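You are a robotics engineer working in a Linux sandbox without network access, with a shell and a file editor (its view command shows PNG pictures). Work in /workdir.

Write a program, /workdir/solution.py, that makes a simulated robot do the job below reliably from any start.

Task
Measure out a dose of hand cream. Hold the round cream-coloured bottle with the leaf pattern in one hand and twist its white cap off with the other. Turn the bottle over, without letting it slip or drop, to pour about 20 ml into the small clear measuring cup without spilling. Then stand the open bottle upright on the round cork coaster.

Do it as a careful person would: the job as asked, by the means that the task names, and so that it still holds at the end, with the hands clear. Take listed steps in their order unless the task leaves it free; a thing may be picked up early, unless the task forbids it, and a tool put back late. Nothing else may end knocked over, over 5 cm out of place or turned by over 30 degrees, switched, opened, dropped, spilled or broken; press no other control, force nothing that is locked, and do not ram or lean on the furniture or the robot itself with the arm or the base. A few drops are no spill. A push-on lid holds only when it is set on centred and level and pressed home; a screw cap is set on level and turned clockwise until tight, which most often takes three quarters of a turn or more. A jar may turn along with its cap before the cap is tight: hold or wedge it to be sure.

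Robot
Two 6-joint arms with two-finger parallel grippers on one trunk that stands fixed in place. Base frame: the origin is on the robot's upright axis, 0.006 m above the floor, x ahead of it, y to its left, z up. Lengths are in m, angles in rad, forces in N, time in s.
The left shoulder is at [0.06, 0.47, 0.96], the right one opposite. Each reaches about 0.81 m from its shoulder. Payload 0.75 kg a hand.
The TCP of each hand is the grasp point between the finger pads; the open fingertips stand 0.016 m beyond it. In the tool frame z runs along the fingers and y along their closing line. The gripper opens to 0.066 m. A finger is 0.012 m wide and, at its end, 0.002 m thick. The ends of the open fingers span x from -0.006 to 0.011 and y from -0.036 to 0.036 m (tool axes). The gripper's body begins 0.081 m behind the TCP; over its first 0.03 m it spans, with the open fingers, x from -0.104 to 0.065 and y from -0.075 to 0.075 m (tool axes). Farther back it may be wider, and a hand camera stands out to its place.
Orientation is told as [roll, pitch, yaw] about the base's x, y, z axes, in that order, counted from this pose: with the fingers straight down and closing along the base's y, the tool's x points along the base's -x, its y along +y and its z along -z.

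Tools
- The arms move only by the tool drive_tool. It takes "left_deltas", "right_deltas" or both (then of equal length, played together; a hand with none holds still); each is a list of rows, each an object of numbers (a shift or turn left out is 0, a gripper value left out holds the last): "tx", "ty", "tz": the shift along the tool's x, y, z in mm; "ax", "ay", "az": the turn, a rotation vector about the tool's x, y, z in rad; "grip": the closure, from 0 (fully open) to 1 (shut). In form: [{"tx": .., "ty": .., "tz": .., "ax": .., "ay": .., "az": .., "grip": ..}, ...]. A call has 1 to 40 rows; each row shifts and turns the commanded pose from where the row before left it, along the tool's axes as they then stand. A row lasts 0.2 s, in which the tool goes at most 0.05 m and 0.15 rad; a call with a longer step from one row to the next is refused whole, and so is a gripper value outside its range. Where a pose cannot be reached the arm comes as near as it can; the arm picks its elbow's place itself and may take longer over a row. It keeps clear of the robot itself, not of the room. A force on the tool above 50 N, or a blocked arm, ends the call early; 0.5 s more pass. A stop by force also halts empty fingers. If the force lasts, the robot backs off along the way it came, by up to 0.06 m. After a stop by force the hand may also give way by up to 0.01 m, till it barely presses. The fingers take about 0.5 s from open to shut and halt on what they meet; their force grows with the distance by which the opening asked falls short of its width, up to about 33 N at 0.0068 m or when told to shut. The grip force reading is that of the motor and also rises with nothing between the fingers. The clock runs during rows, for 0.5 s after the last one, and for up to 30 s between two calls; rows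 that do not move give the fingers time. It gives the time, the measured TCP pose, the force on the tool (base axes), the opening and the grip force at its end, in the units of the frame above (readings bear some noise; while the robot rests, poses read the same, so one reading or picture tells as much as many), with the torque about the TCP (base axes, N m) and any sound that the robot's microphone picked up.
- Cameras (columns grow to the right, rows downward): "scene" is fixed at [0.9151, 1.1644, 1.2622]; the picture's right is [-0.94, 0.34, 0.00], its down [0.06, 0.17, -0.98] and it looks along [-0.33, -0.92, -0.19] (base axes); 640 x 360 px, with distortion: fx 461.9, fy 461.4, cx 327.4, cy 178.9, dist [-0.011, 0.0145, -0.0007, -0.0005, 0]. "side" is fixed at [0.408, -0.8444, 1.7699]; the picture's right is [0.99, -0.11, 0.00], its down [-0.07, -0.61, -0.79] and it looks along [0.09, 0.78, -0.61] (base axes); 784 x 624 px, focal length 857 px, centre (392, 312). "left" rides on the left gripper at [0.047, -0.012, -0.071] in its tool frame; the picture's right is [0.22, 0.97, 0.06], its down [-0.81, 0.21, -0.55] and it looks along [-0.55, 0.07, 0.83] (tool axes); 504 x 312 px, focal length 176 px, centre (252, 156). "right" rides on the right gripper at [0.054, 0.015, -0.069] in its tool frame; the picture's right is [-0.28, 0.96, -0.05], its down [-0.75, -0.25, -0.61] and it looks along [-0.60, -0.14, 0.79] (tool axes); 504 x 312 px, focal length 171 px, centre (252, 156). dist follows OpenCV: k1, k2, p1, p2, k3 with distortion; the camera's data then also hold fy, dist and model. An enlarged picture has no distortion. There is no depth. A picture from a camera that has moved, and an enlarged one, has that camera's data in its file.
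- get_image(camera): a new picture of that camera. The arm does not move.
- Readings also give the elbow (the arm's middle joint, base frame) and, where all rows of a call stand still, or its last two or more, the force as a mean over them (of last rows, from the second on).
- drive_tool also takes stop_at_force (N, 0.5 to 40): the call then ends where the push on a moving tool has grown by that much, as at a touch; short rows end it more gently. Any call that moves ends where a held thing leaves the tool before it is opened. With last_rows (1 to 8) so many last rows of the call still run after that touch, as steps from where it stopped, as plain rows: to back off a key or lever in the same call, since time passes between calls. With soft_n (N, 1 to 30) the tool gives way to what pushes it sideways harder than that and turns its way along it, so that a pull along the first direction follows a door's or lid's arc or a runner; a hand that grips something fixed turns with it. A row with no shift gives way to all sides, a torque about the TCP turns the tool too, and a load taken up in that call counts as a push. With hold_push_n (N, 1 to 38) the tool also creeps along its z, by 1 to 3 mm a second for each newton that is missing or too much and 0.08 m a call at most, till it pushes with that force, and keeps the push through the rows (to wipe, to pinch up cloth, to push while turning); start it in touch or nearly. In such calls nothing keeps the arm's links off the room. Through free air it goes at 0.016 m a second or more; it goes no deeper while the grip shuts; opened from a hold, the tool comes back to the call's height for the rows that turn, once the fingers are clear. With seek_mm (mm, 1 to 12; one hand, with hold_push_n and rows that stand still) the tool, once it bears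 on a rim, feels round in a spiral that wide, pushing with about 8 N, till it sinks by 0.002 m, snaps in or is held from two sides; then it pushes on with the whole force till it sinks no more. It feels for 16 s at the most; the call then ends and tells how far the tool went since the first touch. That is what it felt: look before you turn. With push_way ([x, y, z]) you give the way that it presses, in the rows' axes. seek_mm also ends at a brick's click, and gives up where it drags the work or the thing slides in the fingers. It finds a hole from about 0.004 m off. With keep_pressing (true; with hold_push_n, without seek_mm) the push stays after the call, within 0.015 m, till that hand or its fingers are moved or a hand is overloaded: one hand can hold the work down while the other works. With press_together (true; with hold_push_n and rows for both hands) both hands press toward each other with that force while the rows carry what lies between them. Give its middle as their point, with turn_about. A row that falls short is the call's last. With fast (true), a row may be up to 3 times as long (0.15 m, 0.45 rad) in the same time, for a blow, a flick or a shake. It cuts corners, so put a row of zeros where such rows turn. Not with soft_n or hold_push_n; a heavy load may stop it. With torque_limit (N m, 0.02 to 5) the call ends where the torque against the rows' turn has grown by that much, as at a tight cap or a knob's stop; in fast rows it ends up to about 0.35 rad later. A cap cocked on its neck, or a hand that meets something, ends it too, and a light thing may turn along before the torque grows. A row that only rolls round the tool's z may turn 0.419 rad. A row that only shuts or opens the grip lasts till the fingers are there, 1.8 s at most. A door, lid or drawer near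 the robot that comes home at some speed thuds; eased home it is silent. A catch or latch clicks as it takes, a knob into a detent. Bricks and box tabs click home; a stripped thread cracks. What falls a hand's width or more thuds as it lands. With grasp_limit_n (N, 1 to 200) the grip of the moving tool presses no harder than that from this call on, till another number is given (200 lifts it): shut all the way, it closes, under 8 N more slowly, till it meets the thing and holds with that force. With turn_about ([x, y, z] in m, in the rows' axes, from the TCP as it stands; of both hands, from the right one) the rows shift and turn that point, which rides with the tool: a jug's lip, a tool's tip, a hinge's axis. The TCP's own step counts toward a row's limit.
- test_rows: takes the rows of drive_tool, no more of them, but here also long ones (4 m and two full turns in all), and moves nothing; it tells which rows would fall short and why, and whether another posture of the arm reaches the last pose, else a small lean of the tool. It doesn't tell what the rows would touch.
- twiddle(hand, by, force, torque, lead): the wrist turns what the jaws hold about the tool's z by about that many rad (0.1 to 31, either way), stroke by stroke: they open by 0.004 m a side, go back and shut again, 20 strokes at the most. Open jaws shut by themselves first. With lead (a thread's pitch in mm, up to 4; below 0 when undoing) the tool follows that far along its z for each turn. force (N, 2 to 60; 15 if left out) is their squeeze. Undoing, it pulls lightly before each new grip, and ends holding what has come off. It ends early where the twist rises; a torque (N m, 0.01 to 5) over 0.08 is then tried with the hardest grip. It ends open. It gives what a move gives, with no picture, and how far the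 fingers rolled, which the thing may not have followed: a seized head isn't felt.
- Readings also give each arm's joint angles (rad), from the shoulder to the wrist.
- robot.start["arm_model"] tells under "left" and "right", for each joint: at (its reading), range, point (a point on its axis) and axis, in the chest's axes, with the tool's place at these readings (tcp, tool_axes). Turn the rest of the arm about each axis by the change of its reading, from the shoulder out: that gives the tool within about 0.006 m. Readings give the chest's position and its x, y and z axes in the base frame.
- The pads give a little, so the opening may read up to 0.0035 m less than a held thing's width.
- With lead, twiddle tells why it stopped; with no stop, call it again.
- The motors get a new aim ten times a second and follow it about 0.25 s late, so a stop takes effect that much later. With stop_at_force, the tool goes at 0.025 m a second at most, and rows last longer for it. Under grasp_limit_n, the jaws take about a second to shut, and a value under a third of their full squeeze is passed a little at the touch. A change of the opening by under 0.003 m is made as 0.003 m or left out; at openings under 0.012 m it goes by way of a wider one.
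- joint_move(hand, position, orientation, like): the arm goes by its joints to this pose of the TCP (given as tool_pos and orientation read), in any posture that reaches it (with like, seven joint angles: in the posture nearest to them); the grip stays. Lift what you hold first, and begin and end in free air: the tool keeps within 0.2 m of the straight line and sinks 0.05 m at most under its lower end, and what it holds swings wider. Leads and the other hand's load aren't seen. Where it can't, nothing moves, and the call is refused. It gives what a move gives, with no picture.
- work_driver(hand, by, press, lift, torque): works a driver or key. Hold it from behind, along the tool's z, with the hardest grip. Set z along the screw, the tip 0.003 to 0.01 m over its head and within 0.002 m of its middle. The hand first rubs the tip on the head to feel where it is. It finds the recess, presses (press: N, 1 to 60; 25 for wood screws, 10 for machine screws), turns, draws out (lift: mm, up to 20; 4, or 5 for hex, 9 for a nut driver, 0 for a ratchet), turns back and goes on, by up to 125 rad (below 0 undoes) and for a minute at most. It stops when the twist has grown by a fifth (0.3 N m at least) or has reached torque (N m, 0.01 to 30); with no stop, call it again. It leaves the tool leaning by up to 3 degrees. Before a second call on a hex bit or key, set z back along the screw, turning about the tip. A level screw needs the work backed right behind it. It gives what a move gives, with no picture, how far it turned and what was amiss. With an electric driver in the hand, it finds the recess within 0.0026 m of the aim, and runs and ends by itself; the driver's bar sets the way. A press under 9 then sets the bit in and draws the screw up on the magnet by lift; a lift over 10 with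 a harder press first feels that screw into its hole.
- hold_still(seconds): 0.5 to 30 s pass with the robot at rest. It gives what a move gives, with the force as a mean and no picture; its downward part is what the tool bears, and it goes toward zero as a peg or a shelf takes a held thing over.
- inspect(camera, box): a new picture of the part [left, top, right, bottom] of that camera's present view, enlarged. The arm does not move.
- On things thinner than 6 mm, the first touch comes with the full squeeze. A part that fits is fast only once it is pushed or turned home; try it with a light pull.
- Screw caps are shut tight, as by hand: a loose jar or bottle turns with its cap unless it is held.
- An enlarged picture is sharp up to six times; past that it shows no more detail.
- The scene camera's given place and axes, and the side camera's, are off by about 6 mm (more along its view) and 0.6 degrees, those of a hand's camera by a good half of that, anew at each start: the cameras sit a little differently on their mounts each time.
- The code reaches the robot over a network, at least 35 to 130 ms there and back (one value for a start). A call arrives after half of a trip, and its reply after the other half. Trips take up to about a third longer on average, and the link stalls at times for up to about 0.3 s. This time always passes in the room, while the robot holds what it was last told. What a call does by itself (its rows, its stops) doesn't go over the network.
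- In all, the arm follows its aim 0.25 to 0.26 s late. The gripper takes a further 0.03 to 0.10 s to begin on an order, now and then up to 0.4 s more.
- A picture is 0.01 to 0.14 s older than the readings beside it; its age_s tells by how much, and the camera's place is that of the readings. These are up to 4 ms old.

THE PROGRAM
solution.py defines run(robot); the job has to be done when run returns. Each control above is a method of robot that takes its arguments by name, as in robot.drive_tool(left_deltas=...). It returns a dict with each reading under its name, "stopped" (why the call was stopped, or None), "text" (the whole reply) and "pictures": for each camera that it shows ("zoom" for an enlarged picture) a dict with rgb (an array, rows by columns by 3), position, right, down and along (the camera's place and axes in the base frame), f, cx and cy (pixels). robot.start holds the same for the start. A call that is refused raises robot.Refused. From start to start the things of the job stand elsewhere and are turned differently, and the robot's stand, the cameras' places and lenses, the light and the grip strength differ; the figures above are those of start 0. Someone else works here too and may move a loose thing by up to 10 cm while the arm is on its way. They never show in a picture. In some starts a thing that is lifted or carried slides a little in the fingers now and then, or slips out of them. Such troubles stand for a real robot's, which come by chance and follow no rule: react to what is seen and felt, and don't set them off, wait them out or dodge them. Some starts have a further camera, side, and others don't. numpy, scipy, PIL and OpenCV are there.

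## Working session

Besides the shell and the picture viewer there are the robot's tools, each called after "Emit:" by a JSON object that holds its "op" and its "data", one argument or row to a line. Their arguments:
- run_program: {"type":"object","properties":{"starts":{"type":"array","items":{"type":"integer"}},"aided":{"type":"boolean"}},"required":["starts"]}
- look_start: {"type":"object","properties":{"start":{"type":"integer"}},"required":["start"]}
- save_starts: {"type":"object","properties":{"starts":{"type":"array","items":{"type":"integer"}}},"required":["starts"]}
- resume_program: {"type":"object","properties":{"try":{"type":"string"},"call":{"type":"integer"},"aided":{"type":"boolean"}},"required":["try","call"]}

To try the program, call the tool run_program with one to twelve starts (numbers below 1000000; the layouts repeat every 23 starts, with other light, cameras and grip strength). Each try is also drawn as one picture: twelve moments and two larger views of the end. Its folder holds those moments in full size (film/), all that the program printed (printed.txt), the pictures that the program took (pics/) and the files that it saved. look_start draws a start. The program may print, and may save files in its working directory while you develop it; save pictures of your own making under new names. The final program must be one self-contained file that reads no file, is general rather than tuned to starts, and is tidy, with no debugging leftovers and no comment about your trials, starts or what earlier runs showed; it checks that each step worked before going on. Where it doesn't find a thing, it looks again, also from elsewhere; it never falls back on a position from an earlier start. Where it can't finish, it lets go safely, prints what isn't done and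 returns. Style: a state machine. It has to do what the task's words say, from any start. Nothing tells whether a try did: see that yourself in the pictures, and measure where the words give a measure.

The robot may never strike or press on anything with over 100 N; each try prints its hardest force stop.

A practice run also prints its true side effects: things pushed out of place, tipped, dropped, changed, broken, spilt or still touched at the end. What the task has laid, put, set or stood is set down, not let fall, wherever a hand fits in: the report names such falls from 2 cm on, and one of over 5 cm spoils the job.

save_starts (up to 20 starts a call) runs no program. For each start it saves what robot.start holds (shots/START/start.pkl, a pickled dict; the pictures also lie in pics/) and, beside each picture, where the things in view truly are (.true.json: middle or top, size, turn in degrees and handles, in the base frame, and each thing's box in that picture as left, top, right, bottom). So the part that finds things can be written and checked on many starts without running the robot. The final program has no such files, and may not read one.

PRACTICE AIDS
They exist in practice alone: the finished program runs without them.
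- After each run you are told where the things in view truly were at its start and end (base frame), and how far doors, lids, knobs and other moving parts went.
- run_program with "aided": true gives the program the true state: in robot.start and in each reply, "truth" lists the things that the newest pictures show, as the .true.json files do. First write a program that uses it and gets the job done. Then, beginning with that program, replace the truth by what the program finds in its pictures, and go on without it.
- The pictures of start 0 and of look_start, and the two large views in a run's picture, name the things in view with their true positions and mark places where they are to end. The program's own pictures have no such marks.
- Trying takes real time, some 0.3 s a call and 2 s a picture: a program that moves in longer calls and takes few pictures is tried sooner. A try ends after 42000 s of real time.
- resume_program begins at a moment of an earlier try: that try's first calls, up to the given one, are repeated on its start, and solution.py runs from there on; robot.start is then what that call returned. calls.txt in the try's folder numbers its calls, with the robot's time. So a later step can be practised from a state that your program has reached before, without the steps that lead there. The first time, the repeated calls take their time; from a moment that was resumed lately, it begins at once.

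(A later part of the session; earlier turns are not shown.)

```bash
cd /workdir && sed -n 420,860p core.py
```

```text
        for foot in grid(np.arange(0.33, 0.9, 0.06), np.arange(-0.75, 0.8, 0.06), level).reshape(-1, 3):
            shifts = steps[self.coloured_like(shape, self.project(foot + core + steps))[:, 0]]
            if len(shifts):
                points, _, normals = self.contour(shape, foot, UP)
                pixels = self.project(points + shifts)
                doubled = np.column_stack([2 * normals[:, 0] ** 2 - 1, 2 * normals.prod(1)])
                edge = np.sum(self.sample(grain, (pixels + 0.5) * shrink - 0.5) * doubled, -1)
                inner = self.project(0.6 * points + 0.4 * (foot + core) + shifts)
                lowest = points[points[:, 2] < points[:, 2].min() + 0.04]
                around = self.project(1.4 * lowest - 0.4 * foot + shifts)
                score = (np.mean(edge * self.inside(pixels), 1) * self.coloured_like(shape, inner).mean(1)
                         * np.minimum(0.4 + self.wooden(around).mean(1), 1))
                found.append((score.max(), foot + shifts[score.argmax(), 0]))
        found.sort(key=lambda entry: -entry[0])
        return [(score, foot) for k, (score, foot) in enumerate(found[:8])
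                if score > 0.15 and all(norm(foot - other) > 0.05 for _, other in found[:k])]

    def search(self, shape, foot, axis, reach, turn=0.0, scale=0.0):
        """Slides the outline over the picture, by up to `reach` metres, to where it fits best."""
        middle = foot + axis * shape.height / 2
        extent = np.ptp(np.clip(self.contour(shape, foot, axis)[1], 0, self.size), axis=0).max()
        shrink = min(1.0, (110 if shape.height > 0.1 else 50) / max(extent, 1))
        span = int(reach * self.pixels_per_metre(middle) * shrink) + 1
        grain = np.pad(self.grain(shrink), ((2 * span, 2 * span), (2 * span, 2 * span), (0, 0)))
        cos, sin = grain[..., 0].copy(), grain[..., 1].copy()
        far = np.add.outer(*[np.linspace(-1, 1, 2 * span + 1, dtype="f4") ** 2] * 2)
        found = []
        for twist in np.linspace(-turn, turn, 2 * round(turn / 0.05) + 1) * (turn > 0.025):
            for stretch in 1 + np.linspace(-scale, scale, 2 * round(scale / 0.06) + 1) * (scale > 0.03):
                tilted = rot(unit(middle - self.eye) * twist) @ axis
                centre = self.eye + (middle - self.eye) * stretch
                base = centre - tilted * shape.height / 2
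                _, pixels, normals = self.contour(shape, base, tilted)
                corners = np.round((pixels + 0.5) * shrink - 0.5).astype(int) + span
                score = np.zeros_like(far)
                for (x, y), (nx, ny) in zip(corners, normals.astype("f4")):
                    window = np.s_[max(y, 0):max(y + len(far), 0), max(x, 0):max(x + len(far), 0)]
                    if cos[window].shape == far.shape:
                        score += cos[window] * (nx * nx - ny * ny) + sin[window] * (2 * nx * ny)
                score = score / len(pixels) - 0.04 * far
                y, x = np.unravel_index(score.argmax(), score.shape)
                slide = self.axes[:, :2] @ [x - span, y - span] / shrink / self.pixels_per_metre(centre)
                found.append((score[y, x], base + slide, tilted))
        return max(found, key=lambda entry: entry[0])[1:]

    def fit(self, shape, foot, axis, tilt=0.05, capture=0.003):
        """Draws the outline onto the edges that lie within about `capture` metres of it."""
        first_foot, first_axis = foot, axis
        scale = self.pixels_per_metre(foot + axis * shape.height / 2)
        stiffness = np.diag([0.02 ** -2] * 3 + [tilt ** -2] * 2)
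        for spread in np.geomspace(max(capture * scale, 2.5), max(0.0005 * scale, 1.2), 7):
            points, pixels, normals = self.contour(shape, foot, axis)
            shown = self.inside(pixels)
            if shown.sum() < 8:
                return Match(self, shape, foot, axis)
            points, pixels, normals = points[shown], pixels[shown], normals[shown]
            offset, weight = self.edges(pixels, normals, spread)
            local, sideways = (points - self.eye) @ self.axes, across(axis)
            pull = np.column_stack([normals, -np.sum(normals * local[:, :2], 1) / local[:, 2]])
            pull = pull * (self.f / local[:, 2:]) @ self.axes.T
            levers = points - foot
            slope = np.column_stack([pull, np.cross(levers, pull) @ sideways.T])
            back = stiffness @ np.r_[first_foot - foot, sideways @ skew(axis) @ first_axis]
            step = np.zeros(5)
            for _ in range(4):
                trust = weight / (1 + ((offset - slope @ step) / (0.6 * spread)) ** 2) ** 2
                weighted = slope.T * trust / spread ** 2
                step = np.linalg.solve(weighted @ slope + stiffness, weighted @ offset + back)
            foot, axis = foot + step[:3], rot(step[3:] @ sideways) @ axis
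        left = offset - slope @ step
        good = (weight > 0) & (np.abs(left) < 0.8 * spread)
        rows = np.column_stack([pull @ self.axes, np.cross(levers, pull) @ self.axes,
                                np.sum(levers * pull, 1), -left])
        noise = np.hypot(0.15, 0.00012 * scale) * np.sqrt(len(shown))
        evidence = np.linalg.qr(rows * (np.sqrt(trust) * good)[:, None] / noise, mode="r")[:7]
        return Match(self, shape, foot, axis, good.mean(), good.sum() / len(shown), evidence)


# ---------------------------------------------------------------------------- calibration

class Place:
    """Where a thing is for a while: standing on the sideboard, or fixed in a hand."""

    def __init__(self, unknowns, hand=None, axis=UP, raised=0.0):
        self.unknowns, self.hand, self.axis, self.raised = unknowns, hand, axis, raised


class World:
    """One least-squares estimate of the arms' and cameras' errors and of the things' places.

    Every sighting adds to it. Poses come with their twist (shift at the origin, then turn) for a
    change of each unknown. A moment holds each arm's joint readings and whether it bears the bottle.
    """

    def __init__(self, arms, pictures):
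        self.arms, self.sightings = arms, []
        self.values, self.priors, self.spreads = np.zeros(0), np.zeros(0), np.zeros(0)
        self.covariance = np.zeros((0, 0))
        self.offsets = {h: self.add(0, np.array([0.7, 0.7, 0.7, 2.5, 1.5, 2.5]) * DEG) for h in HANDS}
        self.bases = {h: self.add(0, [0.004] * 3) for h in HANDS}
        self.flexes = {h: self.add(0, np.array([0.06, 0.08, 0.3]) * DEG) for h in HANDS}
        self.sizes = {kind: self.add(0, [0.015]) for kind in ("bottle", "cup", "coaster")}
        self.sizes["finger"] = self.add(0, [1e-4])
        self.top = self.add(arms["left"].shoulder[2] - 0.08, [0.02])
        self.mounts, self.mount_errors = {}, {}
        for name, picture in pictures.items():
            eye, axes = picture_pose(picture)
            if name in HANDS:
                _, _, tcp, tool_axes = arms[name].chain(arms[name].joints)
                self.mounts[name] = tool_axes.T @ (eye - tcp), tool_axes.T @ axes
                self.mount_errors[name] = self.add(0, [0.003, 0.003, 0.005] + [0.3 * DEG] * 3)
            else:
                self.mounts[name] = eye, axes
                self.mount_errors[name] = self.add(0, [0.005, 0.005, 0.009] + [0.45 * DEG] * 3)

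    def add(self, value, spread):
        """New unknowns with their prior; returns their slice."""
        first, value = len(self.values), value + np.zeros(len(spread))
        self.values, self.priors = np.r_[self.values, value], np.r_[self.priors, value]
        self.spreads = np.r_[self.spreads, spread]
        self.covariance = np.pad(self.covariance, (0, len(spread)))
        self.covariance[first:, first:] = np.diag(np.square(spread))
        return slice(first, len(self.values))

    def standing(self, foot, spread=0.1, raised=0.0):
        return Place(self.add(foot[:2], [spread] * 2), raised=raised)

    def held(self, hand, foot, axis, spread=0.005, tilt=0.08):
        """A place in a hand; foot and axis are in the tool's frame."""
        return Place(self.add(np.r_[foot, 0, 0], np.r_[np.ones(3) * spread, tilt, tilt]), hand, axis)

    @property
    def table(self):
        return self.values[self.top][0]

    def now(self):
        return {name: (arm.joints, arm.loaded) for name, arm in self.arms.items()}

    def tool(self, hand, moment=None):
        """The true place and axes of a tool."""
        joints, loaded = (moment or self.now())[hand]
        arm, bending = self.arms[hand], [1, 2, 4]
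        points, axes, tcp, _ = arm.chain(joints)
        masses = np.array([0.8, 0.7, 0.8, 0.25 * loaded])
        centres = np.array([points[1] + points[2], points[2] + points[4], points[4] + tcp, 2 * tcp]) / 2
        torques = np.array([9.8 * axes[j] @ skew(UP) @ (masses[k:] @ (centres[k:] - points[j]))
                            for k, j in enumerate(bending)])
        joints = joints + self.values[self.offsets[hand]]
        joints[bending] += self.values[self.flexes[hand]] * torques
        points, axes, tcp, tool_axes = arm.chain(joints)
        shift = self.values[self.bases[hand]]
        screws = np.hstack([np.cross(points + shift, axes), axes]).T
        twist = np.zeros((6, len(self.values)))
        twist[:, self.offsets[hand]] = screws
        twist[:, self.flexes[hand]] = screws[:, bending] * torques
        twist[:3, self.bases[hand]] = np.eye(3)
        return tcp + shift, tool_axes, twist

    def camera(self, name, moment=None):
        (eye, axes), error = self.mounts[name], self.values[self.mount_errors[name]]
        eye, axes = eye + axes @ error[:3], axes @ rot(error[3:])
        twist = np.zeros((6, len(self.values)))
        if name in HANDS:
            tcp, tool_axes, twist = self.tool(name, moment)
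            eye, axes = tcp + tool_axes @ eye, tool_axes @ axes
        twist[:, self.mount_errors[name]] = np.block([[axes, skew(eye) @ axes], [0 * axes, axes]])
        return eye, axes, twist

    def in_hand(self, place):
        """Foot and axis of a held thing in the tool's frame."""
        values = self.values[place.unknowns]
        return values[:3].copy(), rot(values[3:] @ across(place.axis)) @ place.axis

    def pose(self, place, moment=None):
        """Foot and axis of a thing in the base frame."""
        if place.hand is None:
            twist = np.zeros((6, len(self.values)))
            twist[:2, place.unknowns], twist[2, self.top] = np.eye(2), 1
            return np.r_[self.values[place.unknowns], self.table + place.raised], place.axis, twist
        tcp, tool_axes, twist = self.tool(place.hand, moment)
        foot, axis = self.in_hand(place)
        foot, sideways = tcp + tool_axes @ foot, tool_axes @ across(place.axis).T
        twist[:, place.unknowns] = np.block([[tool_axes, skew(foot) @ sideways],
                                             [0 * tool_axes, sideways]])
        return foot, tool_axes @ axis, twist

    def expected(self, camera, place, moment):
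        """Foot and axis in a camera's frame, and their slope."""
        eye, axes, camera_twist = self.camera(camera, moment)
        foot, axis, twist = self.pose(place, moment)
        shift, turn = np.split(twist - camera_twist, 2)
        slope = np.vstack([axes.T @ (shift - skew(foot) @ turn), axes.T @ turn])
        return axes.T @ (foot - eye), axes.T @ axis, slope

    def doubt(self, camera, place):
        """How unsure a thing's look from a camera is: sideways, in depth and in turn."""
        slope = self.expected(camera, place, None)[2]
        spread = np.sqrt(np.sum(slope @ self.covariance * slope, 1))
        return spread[:2].max(), spread[2], spread[3:].max()

    def misfit(self, sighting):
        """A sighting's residuals in standard deviations, and their slope."""
        camera, moment, place, kind, seen_foot, seen_axis, evidence = sighting
        foot, axis, slope = self.expected(camera, place, moment)
        size = np.zeros(len(self.values))
        size[self.sizes[kind]] = 1
        miss = evidence @ np.r_[foot - seen_foot, skew(seen_axis) @ axis, size @ self.values, 1]
        slope = evidence[:, :7] @ np.vstack([slope, size])
        play = np.hstack([slope[:, self.offsets[h]] * [4, 5, 5, 12, 12, 12] for h in HANDS]) * 1e-4
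        whiten = np.linalg.inv(np.linalg.cholesky(np.eye(len(miss)) + play @ play.T))
        return whiten @ miss, whiten @ slope

    @staticmethod
    def sighting(match, place):
        view = match.view
        return (view.camera, view.moment, place, match.shape.kind,
                (match.foot - view.eye) @ view.axes, match.axis @ view.axes, match.evidence)

    def surprise(self, match, place):
        """By how many standard deviations a match is at odds with what is known."""
        miss, slope = self.misfit(self.sighting(match, place))
        spread = np.eye(len(miss)) + slope @ self.covariance @ slope.T
        return np.sqrt(miss @ np.linalg.solve(spread, miss))

    def learn(self, match, place):
        self.sightings.append(self.sighting(match, place))
        for sweep in range(8):
            normal = np.diag(self.spreads ** -2)
            pull = (self.priors - self.values) / self.spreads ** 2
            for sighting in self.sightings:
                miss, slope = self.misfit(sighting)
                newest = sweep < 2 and sighting is self.sightings[-1]
                trust = 1.0 if newest else 1 / (1 + miss @ miss / 20)
                normal += trust * slope.T @ slope
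                pull -= trust * slope.T @ miss
            self.covariance = np.linalg.inv(normal)
            step = self.covariance @ pull
            self.values = self.values + step
            if sweep >= 2 and step @ pull < 0.3:
                break


# ---------------------------------------------------------------------------- moving and looking

class Rig:
    """Moves the arms and takes pictures, in calibrated coordinates."""

    def __init__(self, robot):
        self.robot, self.pictures = robot, dict(robot.start["pictures"])
        self.time = robot.start["time_s"]
        self.arms = {name: Arm(name, robot.start) for name in HANDS}
        self.world = World(self.arms, self.pictures)
        self.fixed_cameras = [name for name in self.pictures if name not in HANDS]

    def call(self, control, **arguments):
        reply = getattr(self.robot, control)(**arguments)
        self.time = reply.get("time_s", self.time)
        for arm in self.arms.values():
            if arm.name + "_joint angles" in reply:
                arm.read(reply)
        return reply

    def jump(self, hand, stance):
        """Goes to a stance given outright, so that the commanded pose is known."""
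        arm = self.arms[hand]
        orientation = Rotation.from_matrix(arm.axes_at(stance) * [-1, 1, -1]).as_euler("xyz")
        try:
            reply = self.call("joint_move", hand=hand, position=stance[:3].tolist(),
                              orientation=orientation.tolist(),
                              like=np.insert(arm.joints_at(stance), 2, 0).tolist())
        except self.robot.Refused:
            self.move(hand, stance)
            return
        arm.aim, arm.sure = (arm.stance(), False) if reply["stopped"] else (stance, True)

    def drive(self, hand, stances, grip=None, **options):
        """One row to each stance. Returns why the arm was stopped, if it was."""
        arm, stopped = self.arms[hand], None
        for first in range(0, len(stances), 40):
            rows, aim = [], arm.aim
            for stance in stances[first:first + 40]:
                axes = arm.axes_at(aim)
                turn = Rotation.from_matrix(axes.T @ arm.axes_at(stance)).as_rotvec()
                step = np.r_[1000 * (stance - aim)[:3] @ axes, turn]
                rows.append(dict(zip(("tx", "ty", "tz", "ax", "ay", "az"), step.tolist())))
                aim = stance
            if grip is not None:
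                rows[0]["grip"] = grip
            reply = self.call("drive_tool", **{hand + "_deltas": rows}, **options)
            arm.aim = aim
            shortfall = max(map(float, re.findall(r"short by ([\d.]+) m", reply["text"])), default=-1)
            stopped = reply["stopped"] or ("out of reach" if shortfall > 0.008 else None)
            arm.sure &= shortfall < 0
            if stopped:
                arm.aim, arm.sure = arm.stance(), False
                break
        if any(arm.slipped for arm in self.arms.values()):
            raise Slipped("bottle")
        return stopped

    def line(self, hand, start, end, speed=0.12, spin=0.6):
        """The stances of a straight move, eased in and out, one for each row."""
        arm, change = self.arms[hand], end - start
        turn = norm(change[3:]) + angle(arm.heading(start), arm.heading(end))
        count = int(np.ceil(max(norm(change[:3]) / speed, turn / spin) / 0.2 + 1e-9))
        steps = np.r_[0.5, np.ones(count - 1), 0.5] if count > 1 else np.ones(1)
        return [start + change * part for part in np.cumsum(steps) / steps.sum()]

    def move(self, hand, aim, speed=0.12, spin=0.6, **options):
        """Takes the commanded pose to an aim, but never so far that the elbow straightens."""
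        arm = self.arms[hand]
        for less in np.arange(0, 0.012, 0.002):
            end = aim - np.r_[less * arm.heading(aim), 0, 0]
            if arm.reaches(end, 0.005):
                return self.drive(hand, self.line(hand, arm.aim, end, speed, spin), **options)
        raise Trouble(f"a pose is out of the {hand} arm's reach")

    def go(self, hand, stance, speed=0.12, spin=0.6, **options):
        """Takes the readings to a stance through free air."""
        arm = self.arms[hand]
        before = arm.stance()
        stopped = self.move(hand, arm.aim_for(stance), speed, spin, **options)
        if stopped:
            raise Trouble(stopped)
        arm.note_lags(before)

    def grip(self, hand, closure, **options):
        self.drive(hand, [self.arms[hand].aim] * 3, grip=closure, **options)
        return self.arms[hand].width

    def tool_at(self, hand, stance):
        """The true place and axes that the tool has when its readings are those of a stance."""
        arm = self.arms[hand]
        return self.world.tool(hand, {hand: (arm.joints_at(stance), arm.loaded)})[:2]

    def correction(self, hand, tcp, axes, goal):
        """The change of stance that takes a true tool pose to a goal."""
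        point, target, direction, wanted = goal
        turn = np.zeros(2)
        pivots = np.column_stack([skew(UP) @ self.arms[hand].heading(tcp), axes[:, 2]])
        if direction is not None:
            slope = -skew(axes @ direction) @ pivots
            turn = np.linalg.solve(slope.T @ slope + 0.02 * np.eye(2), slope.T @ (wanted - axes @ direction))
        return np.r_[target - tcp - rot(pivots @ turn) @ axes @ point, turn]

    def stance_for(self, hand, goal, pitch, roll):
        """The stance, near a pitch and roll, that meets a goal.

        A goal is a point in the tool's frame and its target in the base frame, then a direction in
        the tool's frame and the one wanted of it (or None twice, to keep pitch and roll).
        """
        stance = np.r_[goal[1], pitch, roll]
        stance[:3] -= self.arms[hand].axes_at(stance) @ goal[0]
        for _ in range(8):
            change = self.correction(hand, *self.tool_at(hand, stance), goal)
            stance = stance + change
            if norm(change) < 3e-4:
                break
        return stance

    def settle(self, hand, goal, within=0.002, tries=3):
        """Corrects till the readings meet a goal, twice as closely sideways. Returns the miss left."""
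        arm = self.arms[hand]
        for attempt in range(tries + 1):
            change = self.correction(hand, *self.world.tool(hand)[:2], goal)
            miss = goal[1] - self.point(hand, goal[0])
            sideways = abs(miss @ skew(UP) @ arm.heading(arm.aim))
            if attempt == tries or (norm(miss) < within and sideways < within / 2
                                    and norm(change[3:]) < 1.2 * DEG):
                return miss
            self.go(hand, arm.stance() + change * (1.0 if attempt < 2 else 0.7), speed=0.05)

    def point(self, hand, point):
        """Where a point of a tool's frame truly is."""
        tcp, axes, _ = self.world.tool(hand)
        return tcp + axes @ point

    def lens(self, camera, moment=None):
        return Lens(self.pictures[camera], *self.world.camera(camera, moment)[:2])

    def view(self, camera, box=None):
        """A new picture, or an enlarged one of a box."""
        if box is None:
            picture = self.call("get_image", camera=camera)["pictures"][camera]
        else:
            picture = self.call("inspect", camera=camera, box=box)["pictures"]["zoom"]
        if camera in HANDS:
            (eye, axes), (mount, mount_axes) = picture_pose(picture), self.world.mounts[camera]
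            self.arms[camera].sharpen(eye - axes @ mount_axes.T @ mount, axes @ mount_axes.T)
        return View(picture, *self.world.camera(camera)[:2], camera, self.world.now())

    def zoom(self, camera, points, margin):
        """An enlarged picture of some points with a margin in metres; None if they are out of view."""
        lens = self.lens(camera)
        pixels = lens.project(points)
        if lens.inside(pixels).mean() < 0.3:
            return None
        pixels = np.clip(pixels, 0, lens.size)
        low, high = pixels.min(0), pixels.max(0)
        half = np.maximum((high - low) / 2 + margin * lens.pixels_per_metre(points.mean(0)), lens.size / 12)
        half = np.minimum(half, lens.size / 2)
        middle = np.clip((low + high) / 2, half, lens.size - half)
        return self.view(camera, np.round(np.r_[middle - half, middle + half]).astype(int).tolist())

    def spot(self, camera, shape, place, within=0.15):
        """Looks for a thing near where it is believed to be."""
        foot, axis, _ = self.world.pose(place)
        sideways, depth, turn = self.world.doubt(camera, place)
        reach = min(3 * sideways + 0.008, within)
        view = self.zoom(camera, self.lens(camera).contour(shape, foot, axis)[0], reach)
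        if view is None:
            return Match(None, shape, foot, axis)
        scale = min(2.5 * depth, 3 * within) / norm(foot - view.eye)
        tilt = 1e-4 if shape.kind == "finger" else max(turn, 0.02)
        return view.fit(shape, *view.search(shape, foot, axis, reach, 2 * turn, min(scale, 0.3)), tilt)

    def calibrate_fingers(self, hand):
        """Ties a hand's camera to its open fingertips."""
        found = 0
        for side in (-1, 1):
            place = self.world.held(hand, [0, side * self.arms[hand].width / 2, 0], UP, 0.0002, 0.003)
            match = self.spot(hand, Fingertip(side, self.world.tool(hand)[1]), place)
            if match.seen > 0.7 and self.world.surprise(match, place) < 8:
                self.world.learn(match, place)
                found += 1
        return found == 2


# ---------------------------------------------------------------------------- the level in the cup

class Gauge:
    """Reads the cream's level where it meets the cup's far wall, seen through the opening.

    The clear wall has a pink tinge, which the cream lacks.
    """
    HEIGHTS = np.arange(0.0085, 0.0525, 0.00025)
    RADII = 0.01635 + 0.137 * (HEIGHTS - HEIGHTS[0])  # of the cream's rounded edge, just inside the wall
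    MILLILITRES = np.cumsum(np.pi * (RADII + 0.0006) ** 2 * np.gradient(HEIGHTS)) * 1e6
    RIM_RADIUS = 0.0218

    def __init__(self, lens, cup, bottle):
```

```bash
cd /workdir && sed -n 860,1300p core.py
```

```text
    def __init__(self, lens, cup, bottle):
        away = unit((cup - lens.eye) * [1, 1, 0])
        turns = np.linspace(-1.25, 1.25, 41)
        spokes = np.outer(np.cos(turns), away) + np.outer(np.sin(turns), skew(UP) @ away)
        wall = cup + self.HEIGHTS[:, None, None] * UP + self.RADII[:, None, None] * spokes
        rays = lens.eye - wall
        at_rim = wall + rays * ((cup[2] + CUP.height - wall[..., 2]) / rays[..., 2])[..., None]
        on_the_way = wall[::4, :, None] + rays[::4, :, None] * np.linspace(0.1, 0.8, 30)[:, None]
        hidden = OPENED.contains(on_the_way, *bottle, margin=0.005).any(-1).repeat(4, 0)
        self.pixels = lens.project(wall)
        self.open = (norm((at_rim - cup)[..., :2]) < self.RIM_RADIUS) & lens.inside(self.pixels) & ~hidden

    def read(self, view):
        """The amount in ml (0 while no level shows), and the share of the wall that cream covers."""
        if self.open.sum() < 400:
            raise Trouble("the inside of the cup is hidden")
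        tints = view.sample(cv2.GaussianBlur(view.tints, (0, 0), 1.4), self.pixels)
        red, yellow, light = np.moveaxis(tints, -1, 0)
        finger = self.open & (light < np.percentile(light[self.open], 70) - 0.8)
        shown = self.open & ~ndimage.maximum_filter(finger, (13, 3))
        pink, magenta = 0.7 * red - 0.3 * yellow, 0.45 * red - 0.55 * yellow
        cream = ((pink < np.percentile(pink[shown], 75) - 0.045)
                 & (magenta < np.percentile(magenta[shown], 75) - 0.024))
        lower = shown & (self.HEIGHTS[:, None] < 0.04)
        return self.amount(pink, shown), np.sum(cream & lower) / max(lower.sum(), 1)

    def amount(self, pink, shown):
        """Finds the line across the wall above which it turns sharply pinker."""
        telling = shown[10:] & shown[:-10]
        step = (pink[10:] - pink[:-10]) * telling
        step = ndimage.uniform_filter1d(step, 5, axis=0)
        near = np.clip(ndimage.maximum_filter1d(step, 7, axis=0), 0, 0.06)
        columns = np.arange(step.shape[1])
        slants = np.outer(np.linspace(-0.7, 0.7, 11), columns - columns.mean()).round().astype(int)
        lines = np.clip(np.arange(len(step))[:, None, None] + slants, 4, len(step) - 5)
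        lines = lines.reshape(-1, len(columns))
        line = lines[np.argmax(np.sum(near[lines, columns] ** 2, axis=1))]
        wet = near[line, columns] > 0.028
        if wet.sum() < max(9, 0.55 * telling[line, columns].sum()):
            return 0.0
        peaks = line - 4 + step[line + np.arange(-4, 5)[:, None], columns].argmax(0)
        return self.MILLILITRES[5 + peaks[wet]].mean()


# ---------------------------------------------------------------------------- what stands where

class Board:
    """A map of the sideboard: where bare wood lies, and where something tall may stand."""
    CELL = 0.01

    def __init__(self, views, table, bottle):
        self.cells = grid(np.arange(0.3, 0.9, self.CELL), np.arange(-0.7, 0.7, self.CELL), table)
        wood = norm(self.cells - bottle) < CAPPED.radius + 0.015
        low = norm(self.cells - bottle) < 0.08
        top = wood.copy()
        for view in views:
            seen = view.wooden(view.project(self.cells))
            wood |= seen
            low |= seen | view.wooden(view.project(self.cells + 0.07 * UP))
            # From ahead of the edge, the wooden front passes for more top; from above it cannot.
            ahead, aside, _ = np.moveaxis(view.eye - self.cells, -1, 0)
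            top |= ndimage.binary_opening(seen & (ahead - 0.2 * np.abs(aside) > -0.03))
        x, y = self.cells[..., 0], self.cells[0, :, 1]
        edge = np.min(np.where(top, x, 1).min(0) + 0.2 * np.abs(y[:, None] - y), axis=1)
        bare = wood & (x >= edge)
        self.margin = ndimage.distance_transform_edt(np.pad(bare, 1))[1:-1, 1:-1] * self.CELL
        self.tall = self.cells[ndimage.binary_opening(~low & (x >= np.clip(edge, 0.37, 0.52)))]

    def spots(self, margin, near):
        """Points with bare wood round them, the nearest to a given one first."""
        spots = self.cells[::2, ::2][self.margin[::2, ::2] >= margin]
        return spots[np.argsort(norm((spots - near)[:, :2]))]

    def clears(self, balls):
        """Whether some balls (x, y, z, radius) keep well away from whatever may be tall."""
        balls = balls[balls[:, 2] - balls[:, 3] < self.cells[0, 0, 2] + 0.26]
        return (norm(balls[:, None, :2] - self.tall[:, :2]) - balls[:, 3:] > 0.04).all()


class Things:
    """Finds the bottle, the cup and the coaster, and keeps track of them and of the cap."""

    def __init__(self, rig):
        self.rig, self.world = rig, rig.world
        self.shapes = {"bottle": CAPPED, "cup": CUP, "coaster": COASTER, "cap": CAP}
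        self.places = {}

    def foot(self, kind):
        return self.world.pose(self.places[kind])[0]

    def distance(self, point, kinds):
        """How far a point is from the nearest of some things, of those whose places are known."""
        return min((norm(point - self.foot(kind)) for kind in kinds if kind in self.places), default=1.0)

    def visible(self, kind):
        """A thing's shape, less what the bottle hides of it."""
        if kind == "bottle" or "bottle" not in self.places:
            return self.shapes[kind]
        pose = self.world.pose(self.places["bottle"])[:2]
        return PartlyHidden(self.shapes[kind], self.shapes["bottle"], pose)

    def behind_bottle(self, eye, point):
        if "bottle" not in self.places:
            return False
        foot, axis, _ = self.world.pose(self.places["bottle"])
        return CAPPED.contains(np.linspace(point, eye, 200), foot, axis, 0.005).any()

    def find(self, kind, views):
        """Hunts for a standing thing in whole pictures, and checks each lead in an enlarged one."""
        shape = self.shapes[kind]
        leads = [(score + 0.15 * (view.camera not in HANDS), foot, view)
                 for view in views for score, foot in view.hunt(shape, self.world.table)
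                 if score > 0.3 and not self.behind_bottle(view.eye, foot + UP * shape.height / 2)]
        for _, foot, view in sorted(leads, key=lambda lead: -lead[0])[:4]:
            place = self.world.standing(foot, 0.1)
            match = self.rig.spot(view.camera, shape, place, within=0.02)
            if match.holds(0.75) and self.world.surprise(match, place) < 8:
                self.world.learn(match, place)
                self.places[kind] = place
                return True
        return False

    def observe(self, camera, kind):
        """Whether a camera shows a thing about where it is believed to be; follows small shifts."""
        place = self.places[kind]
        vague = self.world.doubt(camera, place)[0] > 0.008
        match = self.rig.spot(camera, self.visible(kind), place)
        if not match.holds(0.7 if vague else 0.5):
            return False
        if self.world.surprise(match, place) > 8:
            if match.share < 0.85 or vague:
                return False
            place = self.loosen(kind)
        self.world.learn(match, place)
        return True

    def loosen(self, kind, spread=0.008):
        """Allows for a thing's having shifted a little."""
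        old = self.places[kind]
        if old.hand:
            self.places[kind] = self.world.held(old.hand, *self.world.in_hand(old), spread, 15 * spread)
        else:
            self.places[kind] = self.world.standing(self.foot(kind), spread, old.raised)
        return self.places[kind]

    def confirm(self, kind, hand, looks=1):
        """Whether some camera, the given hand's first, still shows a thing at its place."""
        seen = 0
        for camera in [hand, OTHER[hand]] + self.rig.fixed_cameras[::-1]:
            if seen < looks and camera != self.places[kind].hand:
                seen += self.observe(camera, kind)
        return seen > 0

    def gap(self, balls, kinds=("cup", "cap")):
        """The least distance between some balls (x, y, z, radius) and standing things."""
        gaps = [1.0]
        for kind in kinds:
            if kind in self.places and not self.places[kind].hand:
                shape, offsets = self.shapes[kind], balls[:, :3] - self.foot(kind)
                outside = np.column_stack([norm(offsets[:, :2]) - shape.radius, offsets[:, 2] - shape.height])
                gaps.append(np.min(norm(np.maximum(outside, 0)) - balls[:, 3]))
        return min(gaps)


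# ---------------------------------------------------------------------------- handling the bottle

FLAT = 8 * DEG  # the pitch of a grasp that leaves the cap free for the other hand
GRASP_PITCHES = (FLAT, 18 * DEG, 28 * DEG, 38 * DEG)
CENTRE = np.array([0.52, 0.0, 0.0])  # both arms reach here with ease

# Balls (x, y, z, radius in mm) that fill one side of a gripper and its wrist, in the tool's frame.
HALF_GRIPPER = np.array([(3, 34, 10, 7), (3, 37, -10, 11), (0, 42, -35, 15), (0, 50, -65, 22),
                         (0, 50, -100, 27), (38, 18, -95, 25), (-85, 15, -112, 35), (0, 0, -115, 42),
                         (0, 0, -160, 42), (0, 0, -205, 45), (0, 0, -270, 40)]) / 1000
GRIPPER = np.vstack([HALF_GRIPPER, HALF_GRIPPER * [1, -1, 1, 1]])


def planned_hold(pitch):
    """The bottle's foot and axis in the frame of a tool that has grasped it at a pitch."""
    axis = -np.array([np.cos(pitch), 0, np.sin(pitch)])
    return np.array([0.003, 0, 0.003]) - 0.085 * axis, axis


class Hand:
    """One arm's ways of getting about, and of picking the bottle up and setting it down."""
    BODY_GIRTH, NECK_GIRTH = 0.048, 0.015  # the least openings on these parts of the bottle

    def __init__(self, name, rig, things):
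        self.name, self.rig, self.things = name, rig, things
        self.world, self.arm = rig.world, rig.arms[name]
        self.pitch = None   # of the present grasp on the bottle
        self.origin = None  # where that grasp took the bottle from

    def hold(self):
        return self.world.in_hand(self.things.places["bottle"])

    def check_hold(self, looks=2):
        """Sees how the bottle sits in the fingers now. Returns whether it was seen."""
        for spread in (0.003, 0.012):
            self.things.loosen("bottle", spread)
            if self.things.confirm("bottle", OTHER[self.name], looks):
                return True
        return False

    def holds_well(self):
        """Whether the bottle still sits in the fingers much as it was grasped."""
        (foot, axis), (planned_foot, planned_axis) = self.hold(), planned_hold(self.pitch)
        return abs(foot @ axis - planned_foot @ planned_axis) < 0.022 and angle(axis, planned_axis) < 15 * DEG

    def note_slip(self):
        """Judges by the opening whether the bottle hangs by its shoulder or neck, or is borne no more."""
        height, axis = np.interp(self.arm.width, [0.022, 0.052], [0.142, 0.112]), self.hold()[1]
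        self.things.places["bottle"] = self.world.held(self.name, -height * axis, axis, 0.01, 0.1)
        self.arm.girth = self.NECK_GIRTH
        if self.arm.slipped or self.things.foot("bottle")[2] < self.world.table + 0.008:
            self.arm.loaded = False
            del self.things.places["bottle"]

    def balls(self, stance, hold=None):
        """Balls that fill the gripper at a stance, and the bottle if a hold is given."""
        balls = GRIPPER
        if hold:
            centres = hold[0] + np.outer([0.018, 0.05, 0.09, 0.125, 0.155], hold[1])
            balls = np.vstack([balls, np.column_stack([centres, [0.034, 0.034, 0.034, 0.024, 0.018]])])
        tcp, axes = self.rig.tool_at(self.name, stance)
        return np.column_stack([tcp + balls[:, :3] @ axes.T, balls[:, 3]])

    def swept(self, start, end):
        """Balls that fill the gripper's straight way between two stances."""
        return np.vstack([self.balls(stance) for stance in np.linspace(start, end, 12)])

    def reaches(self, stance):
        """Whether a stance is in reach with room for corrections."""
        return all(self.arm.reaches(stance + np.r_[more * self.arm.heading(stance) + 0.03 * UP, 0, 0])
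                   for more in (-0.01, 0.008))

    def upright(self, hold, foot):
        """The stance at which a held bottle is upright with its foot at a point."""
        return self.rig.stance_for(self.name, (hold[0], foot, hold[1], UP), np.arcsin(-hold[1][2]), 0)

    def backed(self, stance, distance):
        """A stance drawn back along the fingers, as far as the arm can fold."""
        distance = min(distance, max(self.arm.distance(stance) - 0.3, 0) / max(np.cos(stance[3]), 0.01))
        return stance - np.r_[distance * self.rig.tool_at(self.name, stance)[1][:, 2], 0, 0]

    def serves(self, pitch, foot, room=0.01):
        """Whether a grasp at a pitch can take a bottle from a point, or stand it there."""
        if not 0.35 < self.arm.distance(foot) < 0.82:
            return False
        stance = self.upright(planned_hold(pitch), foot)
        return self.reaches(stance) and self.things.gap(self.swept(stance, self.backed(stance, 0.06))) > room

    def travel(self, stance):
        """Goes to a stance, by way of a greater height if a thing is near the straight way."""
        start, hold = self.arm.stance(), self.hold() if self.arm.loaded else None

        def gap(s):
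            return self.things.gap(self.balls(s, hold), ("bottle", "cup", "cap"))

        room = min(0.035, gap(start), gap(stance)) - 0.002
        for level in self.world.table + np.array([0, 0.14, 0.17, 0.2, 0.25, 0.3]):
            way = [np.r_[s[:2], max(s[2], level), s[3:]] for s in (start, stance)]
            if min(map(gap, np.linspace(*way, 16))) > room:
                break
        for point in way:
            if min(norm(point - start), norm(point - stance)) > 0.004:
                self.rig.go(self.name, point)
        self.rig.go(self.name, stance)

    def lookout(self, point, out=0.3, up=0.3, pitch=60, roll=0):
        """A stance high over the sideboard, facing a point."""
        return np.r_[self.arm.shoulder + self.arm.heading(point) * out + UP * up, pitch * DEG, roll * DEG]

    def watch(self, point):
        """Goes out of the other hand's way, with the camera on a point."""
        stance = self.lookout(point)
        if norm(stance - self.arm.stance()) > 0.06:
            self.travel(stance)
        if not self.arm.sure:
            self.rig.jump(self.name, stance)

    def stand_by(self):
        """Holds the bottle upright, out of the other hand's way."""
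        foot = self.arm.shoulder + 0.4 * self.arm.heading(self.arm.stance())
        self.travel(self.upright(self.hold(), np.r_[foot[:2], self.world.table + 0.12]))
        if not self.arm.sure:
            self.rig.jump(self.name, self.arm.aim)

    def withdraw(self):
        """Opens the fingers and draws them back from whatever is between them."""
        self.arm.loaded = False
        self.rig.grip(self.name, 0)
        self.rig.go(self.name, self.backed(self.arm.stance(), 0.06), speed=0.05)

    def pick_up(self, pitch):
        rig, things, name = self.rig, self.things, self.name
        foot, axis = planned_hold(pitch)

        def goal(back):
            return foot + [0, 0, back] + 0.085 * axis, things.foot("bottle") + 0.085 * UP, axis, UP

        def look():
            if not things.confirm("bottle", name):
                raise Moved("bottle")

        self.travel(self.backed(rig.stance_for(name, goal(0), pitch, 0), 0.12) + [0, 0, 0.04, 18 * DEG, 0])
        look()
        for back in (0.055, 0.032, 0.016, 0):
            rig.go(name, rig.stance_for(name, goal(back), pitch, 0), speed=0.06)
            if back > 0.03:
                look()
            rig.settle(name, goal(back), 0.003 if 0 < back < 0.04 else 0.005, tries=2)
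        tcp, axes, _ = self.world.tool(name)
        gripped, axis = (goal(0)[1] - tcp) @ axes * [1, 0, 1], UP @ axes
        if not self.BODY_GIRTH + 0.001 < rig.grip(name, 1) < 0.063:
            raise Moved("bottle")
        self.arm.loaded, self.arm.girth = True, self.BODY_GIRTH
        self.pitch, self.origin = pitch, things.foot("bottle")
        things.places["bottle"] = self.world.held(name, gripped - 0.085 * axis, axis, 0.003, 0.04)
        rig.go(name, self.arm.stance() + [0, 0, 0.035, 0, 0], speed=0.05)

    def hover(self, spot):
        self.travel(self.upright(self.hold(), spot + 0.035 * UP))
        self.check_hold()

    def set_down(self, spot):
        """Lowers the bottle from over a spot till it stands, and lets go."""
        rig, things, name = self.rig, self.things, self.name
        foot, axis = self.hold()
        rig.settle(name, (foot, spot + 0.022 * UP, axis, UP), 0.006)
        rig.settle(name, (foot, spot + 0.008 * UP, axis, UP), 0.005, tries=2)
        heights = [things.foot("bottle")[2]]
        while len(heights) < 3 or heights[-3] - heights[-1] > 0.004:
            if heights[-1] < spot[2] - 0.025:
                raise Trouble("nothing bears the bottle")
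            rig.move(name, self.arm.aim - [0, 0, 0.006, 0, 0], speed=0.02)
            heights.append(things.foot("bottle")[2])
        raised = spot[2] - self.world.table
        things.places["bottle"] = self.world.standing(things.foot("bottle"), 0.004, raised)
        self.withdraw()
        self.watch(spot)


# ---------------------------------------------------------------------------- the cap

class Uncapper:
    """Twists the cap off with one hand while the other holds the bottle, and puts it down."""
    CAP_MIDDLE = 0.162
    LEAN, STROKE = 28 * DEG, 165 * DEG
    AJAR = 0.25
    # Where the hands may meet: ahead, towards the turning hand's side, and over the sideboard.
    MEETINGS = ((0.44, 0.04, 0.19), (0.42, 0.06, 0.19), (0.4, 0.02, 0.19), (0.415, 0.065, 0.235),
                (0.37, 0.02, 0.235))

    def __init__(self, holder, turner, board):
        self.holder, self.turner, self.board = holder, turner, board
        self.rig, self.world, self.things = holder.rig, holder.world, holder.things

    def present(self):
        """Holds the bottle between the arms, leaning towards the turning hand."""
        holder, turner = self.holder, self.turner
        foot, axis = hold = holder.hold()
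        for x, y, height in self.MEETINGS:
            target = np.array([x, SIDE[turner.name] * y, self.world.table + height])
            leaning = UP * np.cos(self.LEAN) - turner.arm.heading(target) * np.sin(self.LEAN)
            goal = foot + axis * self.CAP_MIDDLE, target, axis, leaning
            stance = self.rig.stance_for(holder.name, goal, FLAT, 0)
            twist = turner.swept(*(np.r_[target, np.pi / 2 - self.LEAN, roll] for roll in (-np.pi, np.pi)))
            if self.things.gap(holder.balls(stance, hold)) > 0.02 and self.board.clears(twist):
                break
        holder.travel(stance)
        self.rig.settle(holder.name, goal, 0.01, tries=2)
        holder.check_hold()

    def goal(self, back):
        foot, axis, _ = self.world.pose(self.things.places["bottle"])
        return np.array([0, 0, back]), foot + axis * self.CAP_MIDDLE, UP, -axis

    def stance(self, back, roll):
        return self.rig.stance_for(self.turner.name, self.goal(back), np.pi / 2 - self.LEAN, roll)

    def lift(self):
        """How far the turning hand is above the cap's seat."""
        point, seat, _, down = self.goal(0)
        return (seat - self.rig.point(self.turner.name, point)) @ down

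    def seize(self):
        """Shuts the fingers on the cap. Returns their opening."""
        rig, name = self.rig, self.turner.name
        rig.grip(name, 0)
        seen = 0
        for back, roll in ((0.085, 0), (0.075, self.STROKE / 2), (0.06, self.STROKE)):
            rig.go(name, self.stance(back, roll))
            seen += self.things.observe(name, "bottle")
        if not seen:
            raise Trouble("the bottle does not sit in the hand as it did")
        rig.grip(name, self.AJAR)
        for back in (0.035, 0.02, 0.008):
            rig.go(name, self.stance(back, self.STROKE), speed=0.04)
            rig.settle(name, self.goal(back), 0.003)
        return rig.grip(name, 1)

    def unscrew(self):
        """Turns the cap by one stroke and pulls it lightly. Returns whether it has come along."""
        rig, turner, arm = self.rig, self.turner, self.turner.arm
        seated = self.lift()
        rig.move(turner.name, turner.backed(arm.aim, 0.006) - [0, 0, 0, 0, 2 * self.STROKE])
        for _ in range(6):
            rig.move(turner.name, arm.aim_for(turner.backed(arm.stance(), 0.015)), speed=0.04)
            if self.lift() - seated > 0.025:
                break
        return self.lift() - seated > 0.015 and arm.width > 0.02

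    def twist_off(self):
        """Returns whether the cap is in the fingers, rather than gone from the neck already."""
        rig, name, arm = self.rig, self.turner.name, self.turner.arm
        for _ in range(4):
            width = self.seize()
            if 0.0245 < width < 0.035 and self.unscrew():
                return True
            rig.grip(name, self.AJAR)
            rig.go(name, self.stance(0.085, arm.stance()[4]), speed=0.05)
            if 0.018 < width <= 0.0245:
                return False
        raise Trouble("the cap does not come off")

    def parking(self):
        """A bare spot for the cap, and the steepest pitch at which the turning hand reaches it."""
        turner, holder, things, board = self.turner, self.holder, self.things, self.board
        in_the_way = holder.balls(holder.arm.stance(), holder.hold() if holder.arm.loaded else None)
        near = np.array([0.45, 0.16 * SIDE[turner.name], 0])
        spots = [spot for margin, from_cup in ((0.04, 0.21), (0.03, 0.14))
                 for spot in board.spots(margin, near)
                 if things.distance(spot, ["cup"]) > from_cup and things.distance(spot, ["coaster"]) > 0.11]
        for spot in spots:
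            stances = [np.r_[spot + 0.02 * UP, pitch * DEG, 0] for pitch in range(85, 55, -5)]
            stance = next((s for s in stances if turner.reaches(s + [0, 0, 0.04, 0, 0])), None)
            if stance is None:
                continue
            swept = turner.swept(turner.arm.stance(), stance)
            apart = norm(swept[:, None, :3] - in_the_way[:, :3]) - swept[:, 3:] - in_the_way[:, 3]
```

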